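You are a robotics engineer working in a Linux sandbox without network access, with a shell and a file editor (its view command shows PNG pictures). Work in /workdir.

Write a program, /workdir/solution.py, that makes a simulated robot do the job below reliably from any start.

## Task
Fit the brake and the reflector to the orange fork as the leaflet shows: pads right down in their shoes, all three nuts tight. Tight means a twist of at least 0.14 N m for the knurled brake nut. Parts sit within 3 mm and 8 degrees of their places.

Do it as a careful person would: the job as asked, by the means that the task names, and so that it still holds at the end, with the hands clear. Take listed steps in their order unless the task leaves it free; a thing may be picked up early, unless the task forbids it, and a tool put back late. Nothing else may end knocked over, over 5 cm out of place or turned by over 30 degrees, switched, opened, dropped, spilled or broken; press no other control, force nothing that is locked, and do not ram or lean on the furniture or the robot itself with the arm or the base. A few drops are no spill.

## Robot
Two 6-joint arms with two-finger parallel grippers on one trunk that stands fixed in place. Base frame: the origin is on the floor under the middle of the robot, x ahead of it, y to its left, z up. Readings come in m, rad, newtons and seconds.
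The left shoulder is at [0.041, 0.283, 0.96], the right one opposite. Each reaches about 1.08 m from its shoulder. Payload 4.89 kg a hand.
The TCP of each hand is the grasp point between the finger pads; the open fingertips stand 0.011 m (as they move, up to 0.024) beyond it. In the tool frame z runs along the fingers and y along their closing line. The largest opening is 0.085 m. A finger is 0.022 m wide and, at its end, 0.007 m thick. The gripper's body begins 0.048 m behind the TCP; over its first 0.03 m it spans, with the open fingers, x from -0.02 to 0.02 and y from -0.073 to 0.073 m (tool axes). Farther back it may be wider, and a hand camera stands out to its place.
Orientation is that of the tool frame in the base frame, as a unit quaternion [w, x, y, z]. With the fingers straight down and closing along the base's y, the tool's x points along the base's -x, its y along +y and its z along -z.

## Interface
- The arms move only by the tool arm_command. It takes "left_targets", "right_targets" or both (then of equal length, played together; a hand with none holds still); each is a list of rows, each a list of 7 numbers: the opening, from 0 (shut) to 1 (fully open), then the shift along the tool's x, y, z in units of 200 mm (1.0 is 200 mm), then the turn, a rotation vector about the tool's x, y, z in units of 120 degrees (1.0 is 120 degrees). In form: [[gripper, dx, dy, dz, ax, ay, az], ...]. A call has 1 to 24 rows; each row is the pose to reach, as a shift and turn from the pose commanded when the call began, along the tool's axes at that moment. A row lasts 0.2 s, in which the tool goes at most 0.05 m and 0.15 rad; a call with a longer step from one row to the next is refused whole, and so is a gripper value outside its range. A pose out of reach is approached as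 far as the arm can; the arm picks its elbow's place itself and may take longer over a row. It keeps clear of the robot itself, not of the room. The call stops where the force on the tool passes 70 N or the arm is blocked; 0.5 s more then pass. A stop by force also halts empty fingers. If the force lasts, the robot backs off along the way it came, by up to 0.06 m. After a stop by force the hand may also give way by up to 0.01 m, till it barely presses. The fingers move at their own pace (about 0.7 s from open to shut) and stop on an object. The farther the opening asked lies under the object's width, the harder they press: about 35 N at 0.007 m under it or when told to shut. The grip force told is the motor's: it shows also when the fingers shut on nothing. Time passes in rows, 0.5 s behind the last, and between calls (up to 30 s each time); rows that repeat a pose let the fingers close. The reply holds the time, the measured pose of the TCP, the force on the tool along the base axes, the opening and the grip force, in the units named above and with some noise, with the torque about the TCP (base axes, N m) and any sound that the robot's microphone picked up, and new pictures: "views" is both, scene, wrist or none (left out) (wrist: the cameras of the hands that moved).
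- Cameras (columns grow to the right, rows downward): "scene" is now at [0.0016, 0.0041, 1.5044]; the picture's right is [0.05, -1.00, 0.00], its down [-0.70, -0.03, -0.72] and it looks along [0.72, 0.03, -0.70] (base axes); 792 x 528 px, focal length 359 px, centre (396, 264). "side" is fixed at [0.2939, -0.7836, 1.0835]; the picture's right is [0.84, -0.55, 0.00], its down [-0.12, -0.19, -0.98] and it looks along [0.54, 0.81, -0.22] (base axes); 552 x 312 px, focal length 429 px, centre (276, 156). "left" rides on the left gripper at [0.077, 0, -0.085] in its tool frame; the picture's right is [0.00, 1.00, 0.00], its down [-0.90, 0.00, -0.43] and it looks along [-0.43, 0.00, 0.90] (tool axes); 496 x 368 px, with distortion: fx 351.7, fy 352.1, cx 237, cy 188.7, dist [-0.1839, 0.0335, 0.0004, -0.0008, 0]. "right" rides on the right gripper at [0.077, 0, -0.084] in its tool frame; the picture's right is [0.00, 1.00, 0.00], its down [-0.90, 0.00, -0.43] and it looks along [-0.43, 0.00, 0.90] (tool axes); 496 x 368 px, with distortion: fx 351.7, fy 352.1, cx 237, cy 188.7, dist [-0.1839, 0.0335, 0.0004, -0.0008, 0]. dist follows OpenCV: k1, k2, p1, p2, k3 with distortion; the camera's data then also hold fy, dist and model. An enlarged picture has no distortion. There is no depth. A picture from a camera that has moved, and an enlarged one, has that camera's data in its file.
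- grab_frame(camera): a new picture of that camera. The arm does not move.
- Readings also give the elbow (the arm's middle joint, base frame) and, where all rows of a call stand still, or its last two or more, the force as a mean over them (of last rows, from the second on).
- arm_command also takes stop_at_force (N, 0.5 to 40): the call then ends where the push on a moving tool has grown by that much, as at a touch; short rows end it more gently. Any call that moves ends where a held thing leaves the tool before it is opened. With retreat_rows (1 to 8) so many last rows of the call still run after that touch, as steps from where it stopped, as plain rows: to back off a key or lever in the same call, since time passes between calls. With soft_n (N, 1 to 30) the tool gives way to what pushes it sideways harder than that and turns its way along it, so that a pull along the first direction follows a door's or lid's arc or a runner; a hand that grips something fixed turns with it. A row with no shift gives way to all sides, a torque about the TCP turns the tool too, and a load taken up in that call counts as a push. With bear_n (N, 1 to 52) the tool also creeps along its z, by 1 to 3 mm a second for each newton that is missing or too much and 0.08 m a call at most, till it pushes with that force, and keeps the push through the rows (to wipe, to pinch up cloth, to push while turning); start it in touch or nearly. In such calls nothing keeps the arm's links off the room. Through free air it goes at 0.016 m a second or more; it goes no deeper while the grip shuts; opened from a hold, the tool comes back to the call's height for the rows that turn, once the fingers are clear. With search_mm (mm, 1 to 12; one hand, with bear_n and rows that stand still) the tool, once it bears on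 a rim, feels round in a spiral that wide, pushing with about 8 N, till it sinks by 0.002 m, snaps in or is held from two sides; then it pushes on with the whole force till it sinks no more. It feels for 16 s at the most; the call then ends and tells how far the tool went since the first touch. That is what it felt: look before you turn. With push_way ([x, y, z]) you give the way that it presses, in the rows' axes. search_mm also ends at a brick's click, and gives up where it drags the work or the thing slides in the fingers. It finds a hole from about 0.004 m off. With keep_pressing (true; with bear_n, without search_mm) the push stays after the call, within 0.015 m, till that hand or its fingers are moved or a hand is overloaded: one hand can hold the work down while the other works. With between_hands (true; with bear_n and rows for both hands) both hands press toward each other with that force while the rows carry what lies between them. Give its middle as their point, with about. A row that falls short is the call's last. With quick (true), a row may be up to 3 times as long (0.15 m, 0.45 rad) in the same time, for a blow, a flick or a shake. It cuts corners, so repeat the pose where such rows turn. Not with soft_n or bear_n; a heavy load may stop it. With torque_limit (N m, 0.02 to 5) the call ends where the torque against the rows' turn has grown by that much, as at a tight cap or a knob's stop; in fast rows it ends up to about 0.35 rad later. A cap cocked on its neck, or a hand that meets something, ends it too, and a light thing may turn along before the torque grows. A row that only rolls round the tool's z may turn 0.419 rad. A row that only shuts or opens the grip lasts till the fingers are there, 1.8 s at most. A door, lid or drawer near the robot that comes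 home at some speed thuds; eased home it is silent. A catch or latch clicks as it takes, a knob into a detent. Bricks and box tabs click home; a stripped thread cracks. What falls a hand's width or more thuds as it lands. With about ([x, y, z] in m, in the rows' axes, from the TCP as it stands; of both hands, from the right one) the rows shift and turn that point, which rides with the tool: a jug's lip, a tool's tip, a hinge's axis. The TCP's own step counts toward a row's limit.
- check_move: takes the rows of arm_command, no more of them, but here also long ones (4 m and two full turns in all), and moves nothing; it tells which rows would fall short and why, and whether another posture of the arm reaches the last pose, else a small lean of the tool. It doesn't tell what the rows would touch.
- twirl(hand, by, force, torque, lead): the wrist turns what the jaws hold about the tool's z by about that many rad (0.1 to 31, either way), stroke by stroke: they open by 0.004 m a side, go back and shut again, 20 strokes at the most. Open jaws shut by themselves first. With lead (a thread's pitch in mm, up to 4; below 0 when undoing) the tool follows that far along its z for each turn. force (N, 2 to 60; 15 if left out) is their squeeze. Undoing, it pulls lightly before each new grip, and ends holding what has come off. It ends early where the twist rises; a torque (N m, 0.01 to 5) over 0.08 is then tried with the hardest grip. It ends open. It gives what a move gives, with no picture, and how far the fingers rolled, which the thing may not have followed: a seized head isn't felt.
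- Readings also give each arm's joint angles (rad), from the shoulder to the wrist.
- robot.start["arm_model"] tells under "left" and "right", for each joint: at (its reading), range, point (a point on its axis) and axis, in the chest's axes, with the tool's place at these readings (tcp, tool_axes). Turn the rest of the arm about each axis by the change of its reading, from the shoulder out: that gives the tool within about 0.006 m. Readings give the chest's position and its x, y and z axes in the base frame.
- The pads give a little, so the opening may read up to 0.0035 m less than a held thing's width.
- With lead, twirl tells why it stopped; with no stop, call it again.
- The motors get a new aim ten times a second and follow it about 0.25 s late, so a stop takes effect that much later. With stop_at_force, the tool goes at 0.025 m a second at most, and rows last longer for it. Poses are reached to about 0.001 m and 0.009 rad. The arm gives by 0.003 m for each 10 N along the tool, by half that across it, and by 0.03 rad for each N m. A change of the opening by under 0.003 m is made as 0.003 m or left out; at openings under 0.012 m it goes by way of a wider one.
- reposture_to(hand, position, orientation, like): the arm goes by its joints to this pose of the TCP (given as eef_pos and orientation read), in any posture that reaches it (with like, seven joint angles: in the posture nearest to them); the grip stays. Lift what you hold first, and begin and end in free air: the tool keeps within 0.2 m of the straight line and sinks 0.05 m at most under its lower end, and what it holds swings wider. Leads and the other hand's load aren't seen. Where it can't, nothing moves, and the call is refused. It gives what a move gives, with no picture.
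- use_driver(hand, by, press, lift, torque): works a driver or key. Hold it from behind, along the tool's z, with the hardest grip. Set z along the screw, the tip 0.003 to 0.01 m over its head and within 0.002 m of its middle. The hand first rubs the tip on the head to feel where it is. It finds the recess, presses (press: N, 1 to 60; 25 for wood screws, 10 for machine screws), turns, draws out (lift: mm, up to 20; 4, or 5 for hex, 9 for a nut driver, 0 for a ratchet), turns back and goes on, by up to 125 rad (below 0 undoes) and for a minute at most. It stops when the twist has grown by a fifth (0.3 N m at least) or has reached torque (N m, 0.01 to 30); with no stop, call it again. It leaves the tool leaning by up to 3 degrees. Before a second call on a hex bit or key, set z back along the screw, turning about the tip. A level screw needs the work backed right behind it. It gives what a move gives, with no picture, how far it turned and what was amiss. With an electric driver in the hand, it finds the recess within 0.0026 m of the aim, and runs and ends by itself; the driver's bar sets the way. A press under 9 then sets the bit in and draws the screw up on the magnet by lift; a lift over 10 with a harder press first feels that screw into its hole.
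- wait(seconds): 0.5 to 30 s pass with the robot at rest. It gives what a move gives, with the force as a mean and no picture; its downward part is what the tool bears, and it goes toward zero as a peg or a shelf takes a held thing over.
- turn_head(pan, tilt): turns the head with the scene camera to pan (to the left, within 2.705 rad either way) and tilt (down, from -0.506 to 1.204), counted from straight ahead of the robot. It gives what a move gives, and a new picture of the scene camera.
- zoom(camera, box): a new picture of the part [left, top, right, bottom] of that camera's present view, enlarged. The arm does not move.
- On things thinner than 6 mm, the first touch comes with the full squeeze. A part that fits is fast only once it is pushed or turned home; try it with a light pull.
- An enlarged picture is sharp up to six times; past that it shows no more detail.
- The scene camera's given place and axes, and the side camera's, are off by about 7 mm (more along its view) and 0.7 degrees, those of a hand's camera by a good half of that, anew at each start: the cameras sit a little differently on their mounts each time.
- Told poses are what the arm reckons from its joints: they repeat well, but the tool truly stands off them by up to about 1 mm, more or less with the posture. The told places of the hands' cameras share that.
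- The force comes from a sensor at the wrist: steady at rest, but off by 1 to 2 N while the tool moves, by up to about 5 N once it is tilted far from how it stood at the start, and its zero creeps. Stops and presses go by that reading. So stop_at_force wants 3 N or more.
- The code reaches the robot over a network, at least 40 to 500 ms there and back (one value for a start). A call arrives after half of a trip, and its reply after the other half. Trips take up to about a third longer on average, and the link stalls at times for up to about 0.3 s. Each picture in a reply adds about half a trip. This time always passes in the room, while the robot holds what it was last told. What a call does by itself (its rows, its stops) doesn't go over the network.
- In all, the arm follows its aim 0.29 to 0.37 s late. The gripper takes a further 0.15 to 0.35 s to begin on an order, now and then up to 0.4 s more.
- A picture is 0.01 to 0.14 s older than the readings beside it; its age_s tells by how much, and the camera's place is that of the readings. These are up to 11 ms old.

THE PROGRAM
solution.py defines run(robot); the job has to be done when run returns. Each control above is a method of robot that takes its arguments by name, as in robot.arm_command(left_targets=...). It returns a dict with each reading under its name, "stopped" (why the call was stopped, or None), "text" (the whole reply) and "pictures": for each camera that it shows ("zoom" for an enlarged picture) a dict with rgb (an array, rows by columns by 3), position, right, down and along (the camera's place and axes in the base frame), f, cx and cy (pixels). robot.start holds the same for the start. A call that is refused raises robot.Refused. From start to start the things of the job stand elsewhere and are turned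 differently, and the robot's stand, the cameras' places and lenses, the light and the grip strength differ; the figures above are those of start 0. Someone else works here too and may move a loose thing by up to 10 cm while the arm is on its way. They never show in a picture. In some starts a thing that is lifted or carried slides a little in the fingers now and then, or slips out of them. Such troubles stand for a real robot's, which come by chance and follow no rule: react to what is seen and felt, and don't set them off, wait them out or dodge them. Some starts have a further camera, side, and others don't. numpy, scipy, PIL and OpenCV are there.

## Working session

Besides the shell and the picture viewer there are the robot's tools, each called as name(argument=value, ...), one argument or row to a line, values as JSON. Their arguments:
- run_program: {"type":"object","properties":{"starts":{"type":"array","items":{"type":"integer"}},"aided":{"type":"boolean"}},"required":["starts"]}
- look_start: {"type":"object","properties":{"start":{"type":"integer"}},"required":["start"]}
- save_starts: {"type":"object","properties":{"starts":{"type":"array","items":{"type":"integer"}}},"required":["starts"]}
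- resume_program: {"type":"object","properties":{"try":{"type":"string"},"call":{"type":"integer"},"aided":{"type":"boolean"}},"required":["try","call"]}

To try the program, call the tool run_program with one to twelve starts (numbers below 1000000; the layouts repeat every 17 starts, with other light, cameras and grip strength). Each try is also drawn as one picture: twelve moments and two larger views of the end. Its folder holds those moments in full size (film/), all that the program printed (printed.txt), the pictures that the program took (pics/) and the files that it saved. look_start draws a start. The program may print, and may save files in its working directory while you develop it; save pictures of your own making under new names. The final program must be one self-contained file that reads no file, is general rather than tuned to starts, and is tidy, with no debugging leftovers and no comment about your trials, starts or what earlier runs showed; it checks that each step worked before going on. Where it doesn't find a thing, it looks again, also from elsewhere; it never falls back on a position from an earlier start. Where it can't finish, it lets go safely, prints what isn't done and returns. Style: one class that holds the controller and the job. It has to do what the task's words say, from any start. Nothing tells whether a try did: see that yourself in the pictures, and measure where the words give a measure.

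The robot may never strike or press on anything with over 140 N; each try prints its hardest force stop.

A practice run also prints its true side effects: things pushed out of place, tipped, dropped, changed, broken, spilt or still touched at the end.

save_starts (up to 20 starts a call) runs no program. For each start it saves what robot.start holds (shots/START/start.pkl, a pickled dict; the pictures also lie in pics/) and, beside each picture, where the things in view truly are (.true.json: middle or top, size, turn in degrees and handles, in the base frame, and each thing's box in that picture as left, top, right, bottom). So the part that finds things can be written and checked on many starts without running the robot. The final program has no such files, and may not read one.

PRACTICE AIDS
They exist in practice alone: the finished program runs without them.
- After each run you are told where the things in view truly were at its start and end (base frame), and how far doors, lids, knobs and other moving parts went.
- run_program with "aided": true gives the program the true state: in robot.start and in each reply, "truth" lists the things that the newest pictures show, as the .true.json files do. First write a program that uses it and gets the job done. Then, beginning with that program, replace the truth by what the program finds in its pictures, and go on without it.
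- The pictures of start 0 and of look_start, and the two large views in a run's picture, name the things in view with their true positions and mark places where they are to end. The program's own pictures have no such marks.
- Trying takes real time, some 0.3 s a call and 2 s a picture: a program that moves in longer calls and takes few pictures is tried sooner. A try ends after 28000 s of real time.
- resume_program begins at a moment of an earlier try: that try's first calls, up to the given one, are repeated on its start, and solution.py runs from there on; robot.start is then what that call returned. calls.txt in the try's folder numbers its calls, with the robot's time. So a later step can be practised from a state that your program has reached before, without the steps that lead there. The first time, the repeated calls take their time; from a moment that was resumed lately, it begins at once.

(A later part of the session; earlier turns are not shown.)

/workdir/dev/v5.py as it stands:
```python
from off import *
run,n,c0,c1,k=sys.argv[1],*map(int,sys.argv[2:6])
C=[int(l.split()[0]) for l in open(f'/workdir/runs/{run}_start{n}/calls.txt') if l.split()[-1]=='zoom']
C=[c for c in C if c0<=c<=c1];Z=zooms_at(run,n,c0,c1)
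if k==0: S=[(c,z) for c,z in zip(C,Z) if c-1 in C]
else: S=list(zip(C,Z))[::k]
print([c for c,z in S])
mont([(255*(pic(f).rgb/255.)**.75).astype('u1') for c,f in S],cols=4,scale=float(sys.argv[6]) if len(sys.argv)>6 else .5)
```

View /tmp/m1.png

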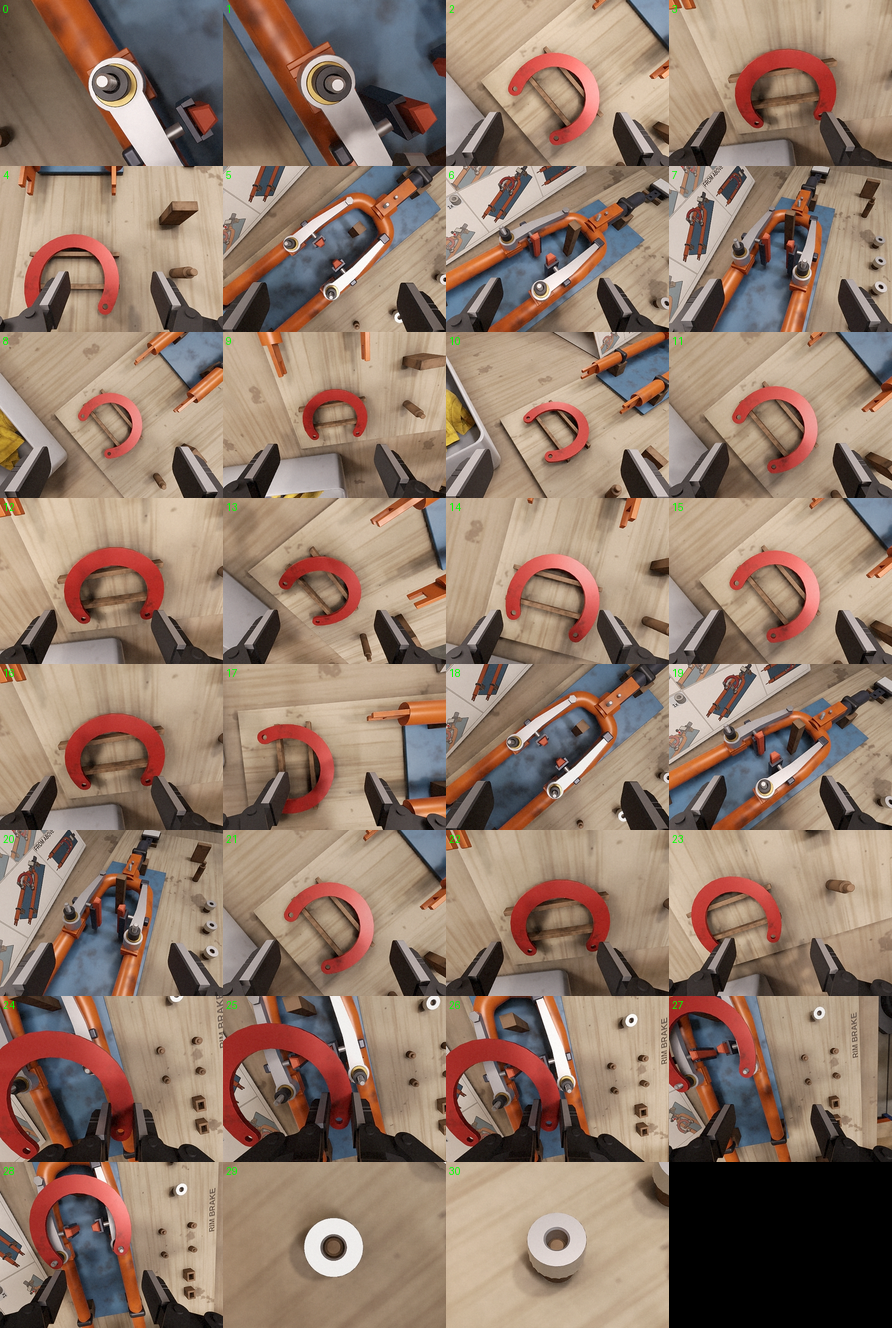

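View /tmp/m2.png

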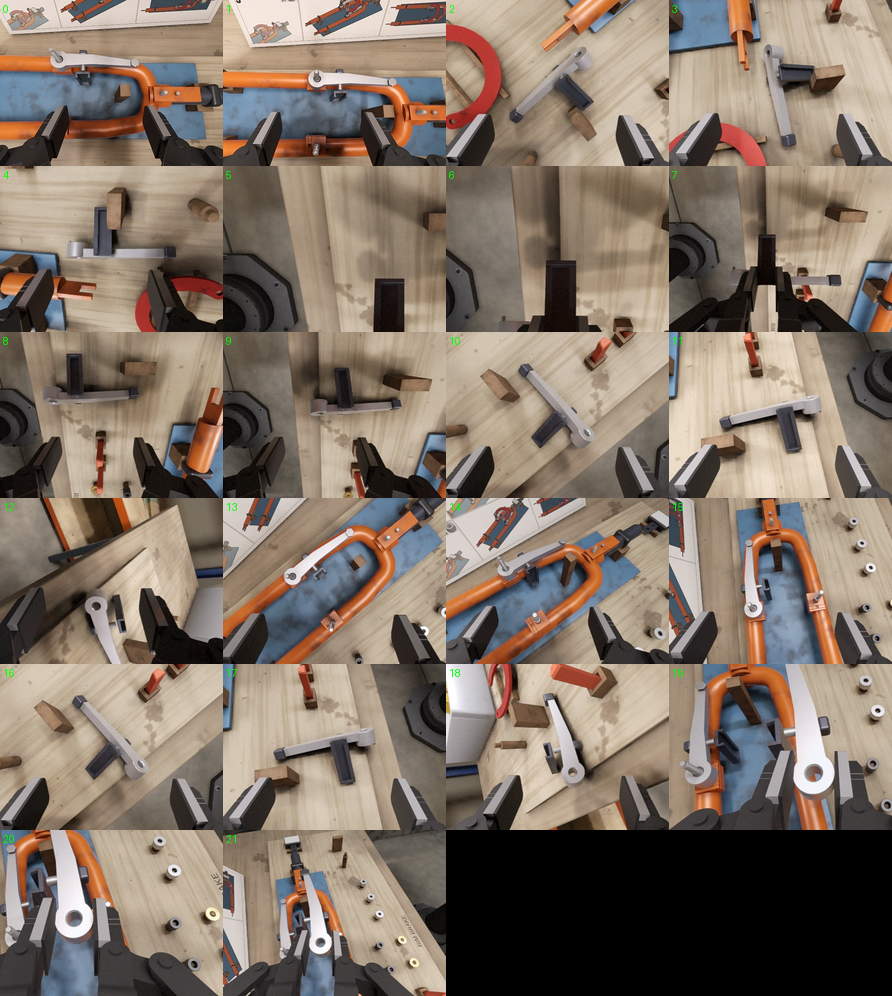

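View /tmp/m3.png

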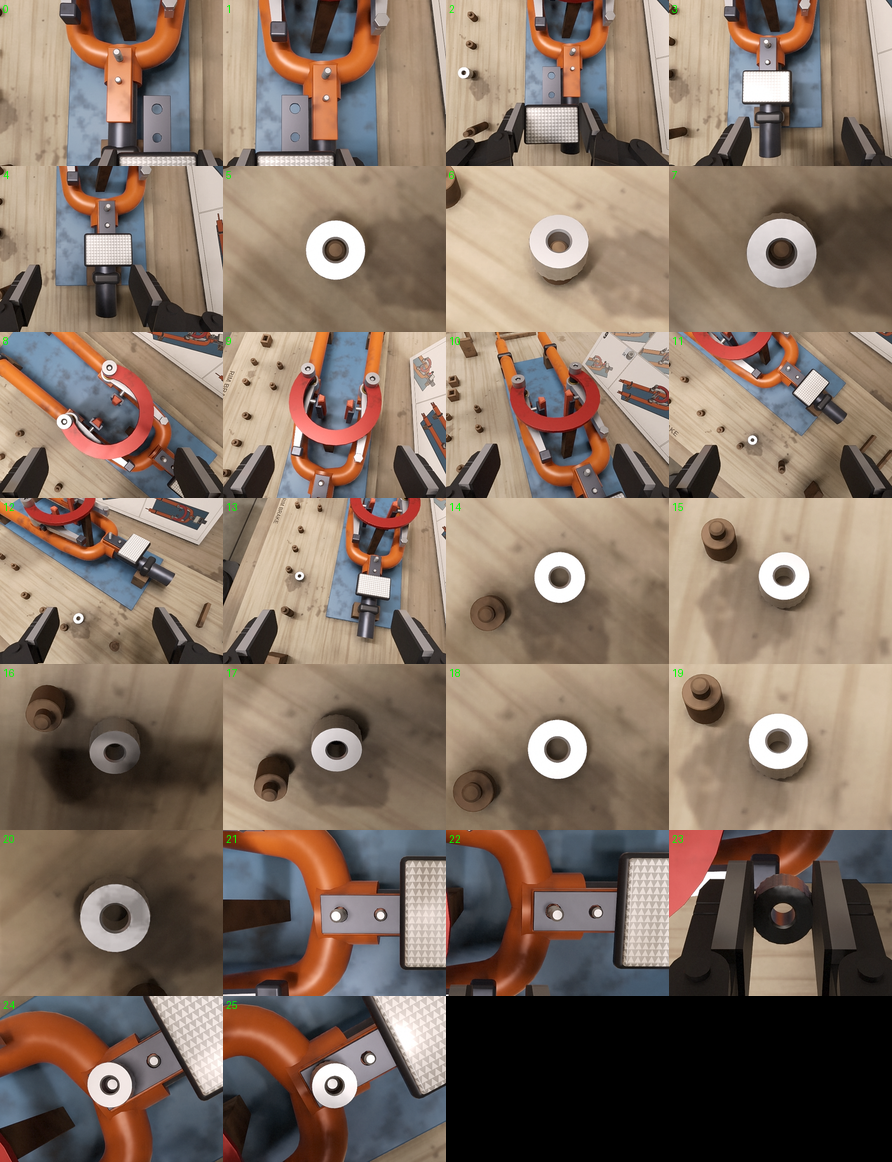

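```bash
cd /workdir/dev; python3 v5.py 047 564 50 100 1 0.4; cp /tmp/m.png /tmp/m1.png; python3 v5.py 047 568 50 115 1 0.4; cp /tmp/m.png /tmp/m2.png; python3 v5.py 047 657 205 330 1 0.4; cp /tmp/m.png /tmp/m3.png; python3 v5.py 047 567 150 245 1 0.4; cp /tmp/m.png /tmp/m4.png; sed -n 442,450p ../runs/047_start563/calls.txt;  sed -n 475,482p ../runs/047_start563/calls.txt
```

```text
[50, 52, 54, 56, 58, 60, 62, 64, 66, 68, 70, 72, 74, 78, 85, 87, 88, 98, 100]
[50, 52, 54, 56, 66, 68, 70, 72, 74, 76, 78, 80, 82, 84, 86, 88, 90, 99, 101, 102, 115]
[224, 226, 230, 232, 236, 246, 248, 252, 254, 258, 265, 267, 268, 284, 286, 287, 299, 301, 303, 307, 309, 310, 323, 325, 329]
[153, 155, 159, 161, 165, 175, 177, 182, 184, 188, 195, 197, 198, 217, 219, 220]
442 801.3 s zoom
443 803.2 s arm_command
444 804.5 s arm_command
445 806.8 s arm_command
446 808.1 s arm_command
447 809.4 s arm_command
448 810.4 s arm_command
449 811.9 s arm_command
450 815.9 s arm_command
475 865.0 s zoom
476 866.8 s arm_command
477 868.1 s arm_command
478 870.4 s arm_command
479 871.7 s arm_command
480 873.2 s arm_command
481 876.8 s arm_command
482 876.9 s zoom
```

View /tmp/m1.png

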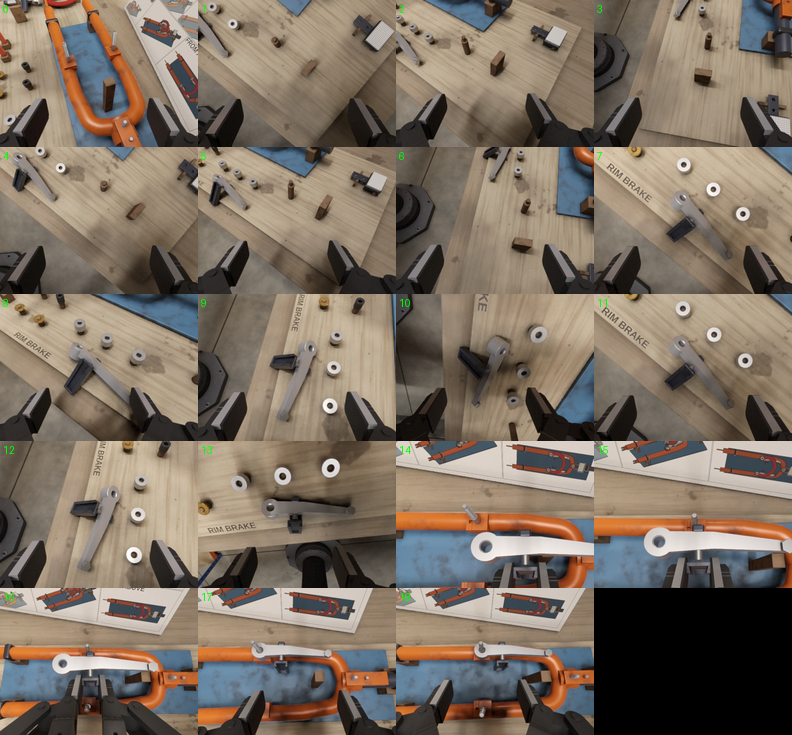

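View /tmp/m2.png

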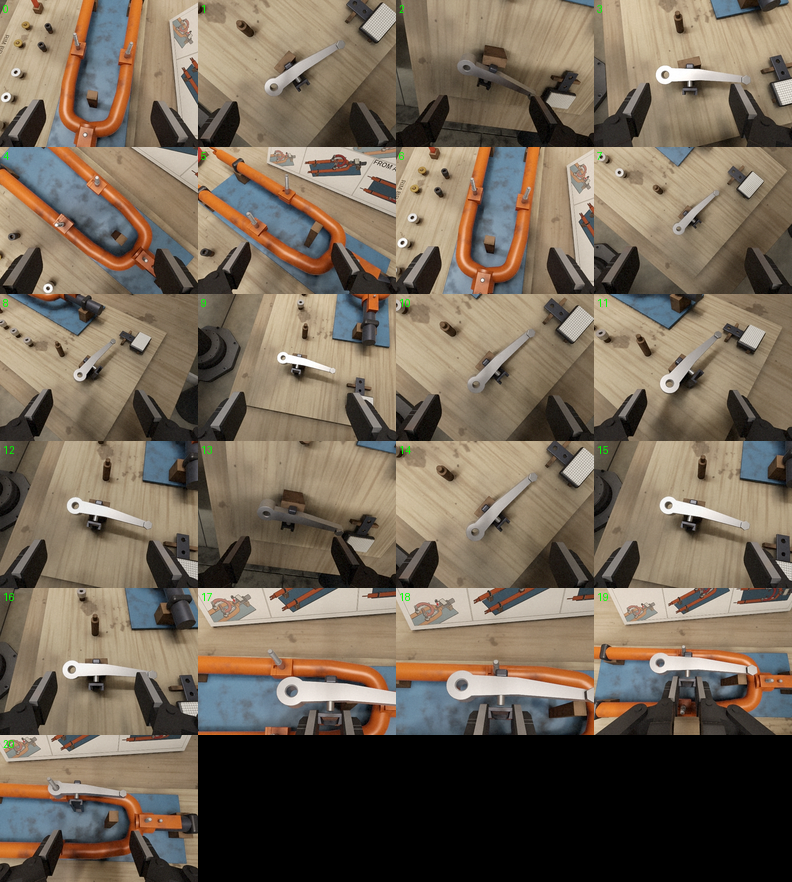

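View /tmp/m3.png

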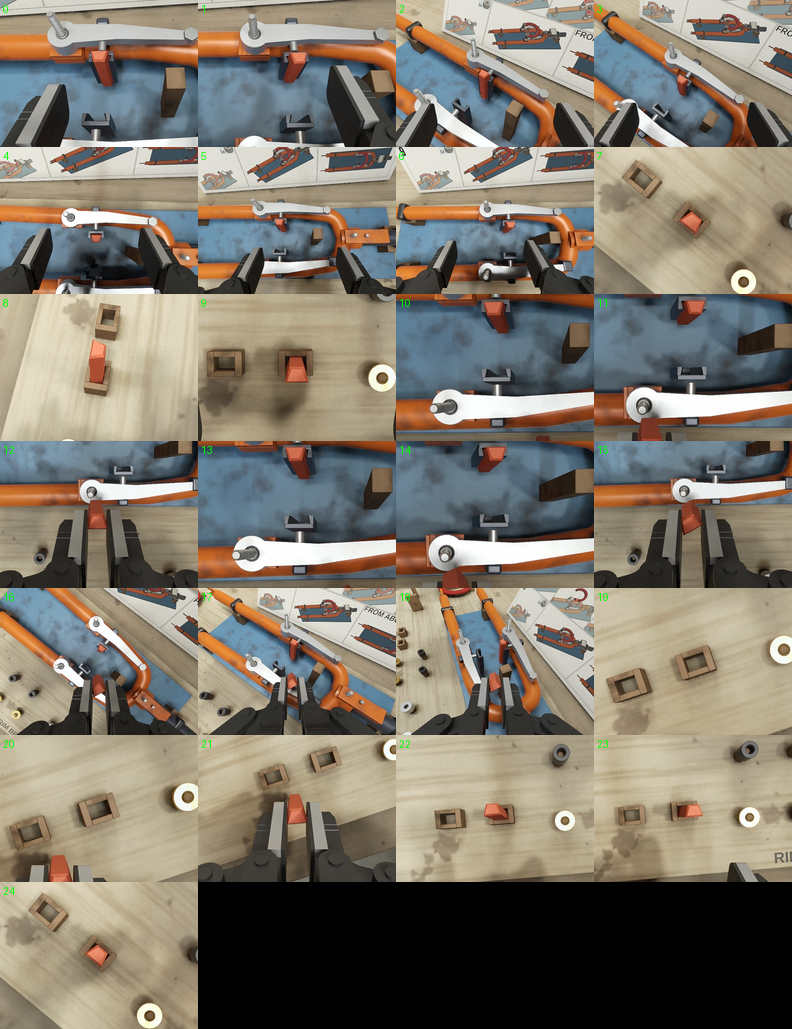

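View /tmp/m4.png

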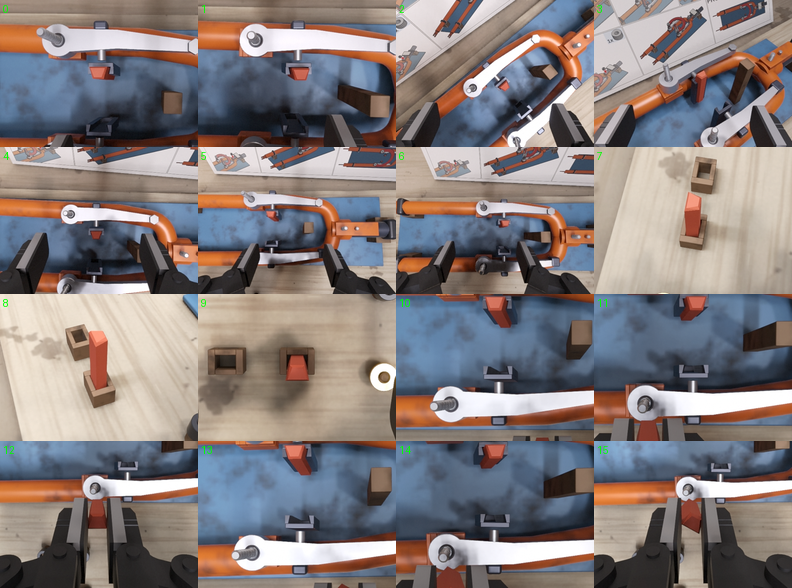

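```bash
cd /workdir/dev; python3 v5.py 047 563 155 215 1 0.4; cp /tmp/m.png /tmp/m1.png; python3 v5.py 047 568 160 222 1 0.4; cp /tmp/m.png /tmp/m2.png; cd ..; cmp solution.py solution_047.py && echo same; grep -n "^import\|^from\|^class\|open(\|print(\|pickle\|truth" solution.py
```

```text
[161, 163, 164, 176, 178, 180, 183, 185, 186, 196, 198, 201, 203, 207]
[160, 168, 170, 171, 183, 185, 187, 190, 192, 193, 202, 204, 207, 209, 213, 222]
same
7:import contextlib
8:import functools
9:import itertools
10:from types import SimpleNamespace as Record
12:import cv2
13:import numpy as np
14:from numpy.linalg import inv, norm
15:from scipy.optimize import differential_evolution, least_squares
16:from scipy.spatial.distance import cdist
17:from scipy.spatial.transform import Rotation
703:class BrakeFitter:
1652:        print(f"Stopped: {why}. Not fitted:", ", ".join(part.name for part in self.parts if not part.fitted))
1668:                print(f"A nut may not be tight: the fingers slipped on it at {nut.twist:.3f} N m.")
```

View /tmp/m1.png

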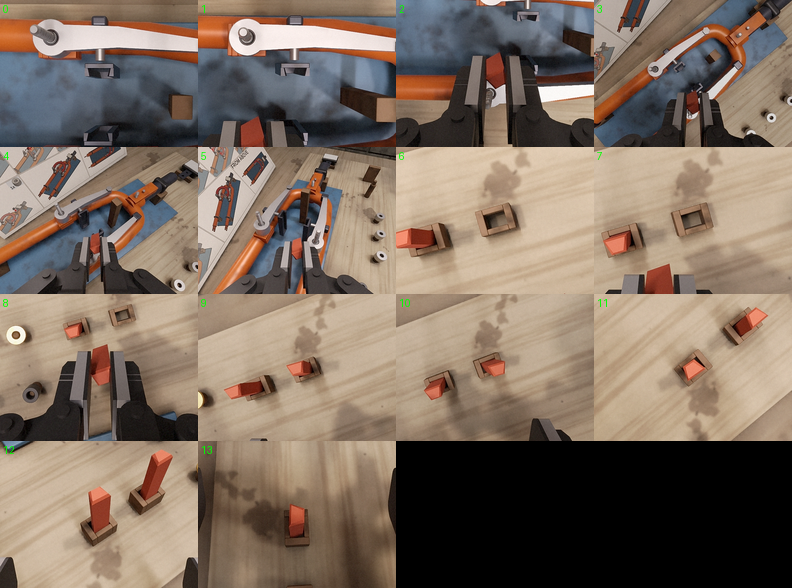

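View /tmp/m2.png

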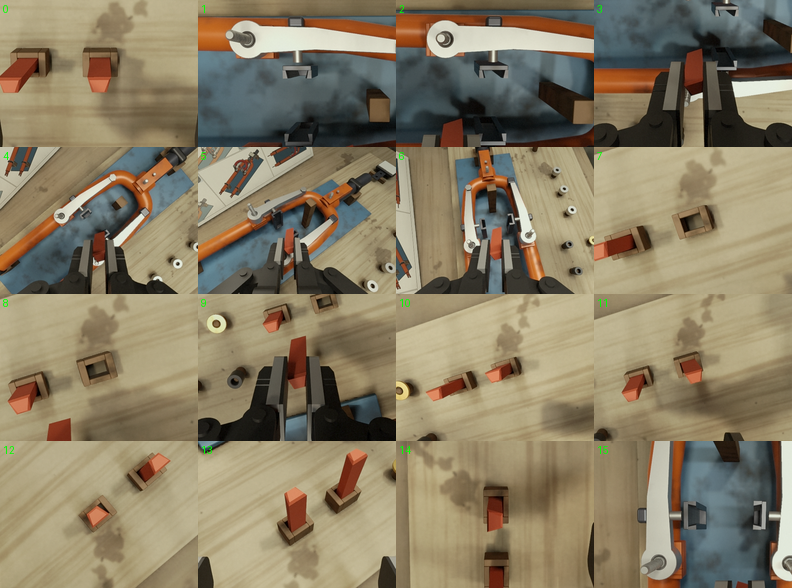

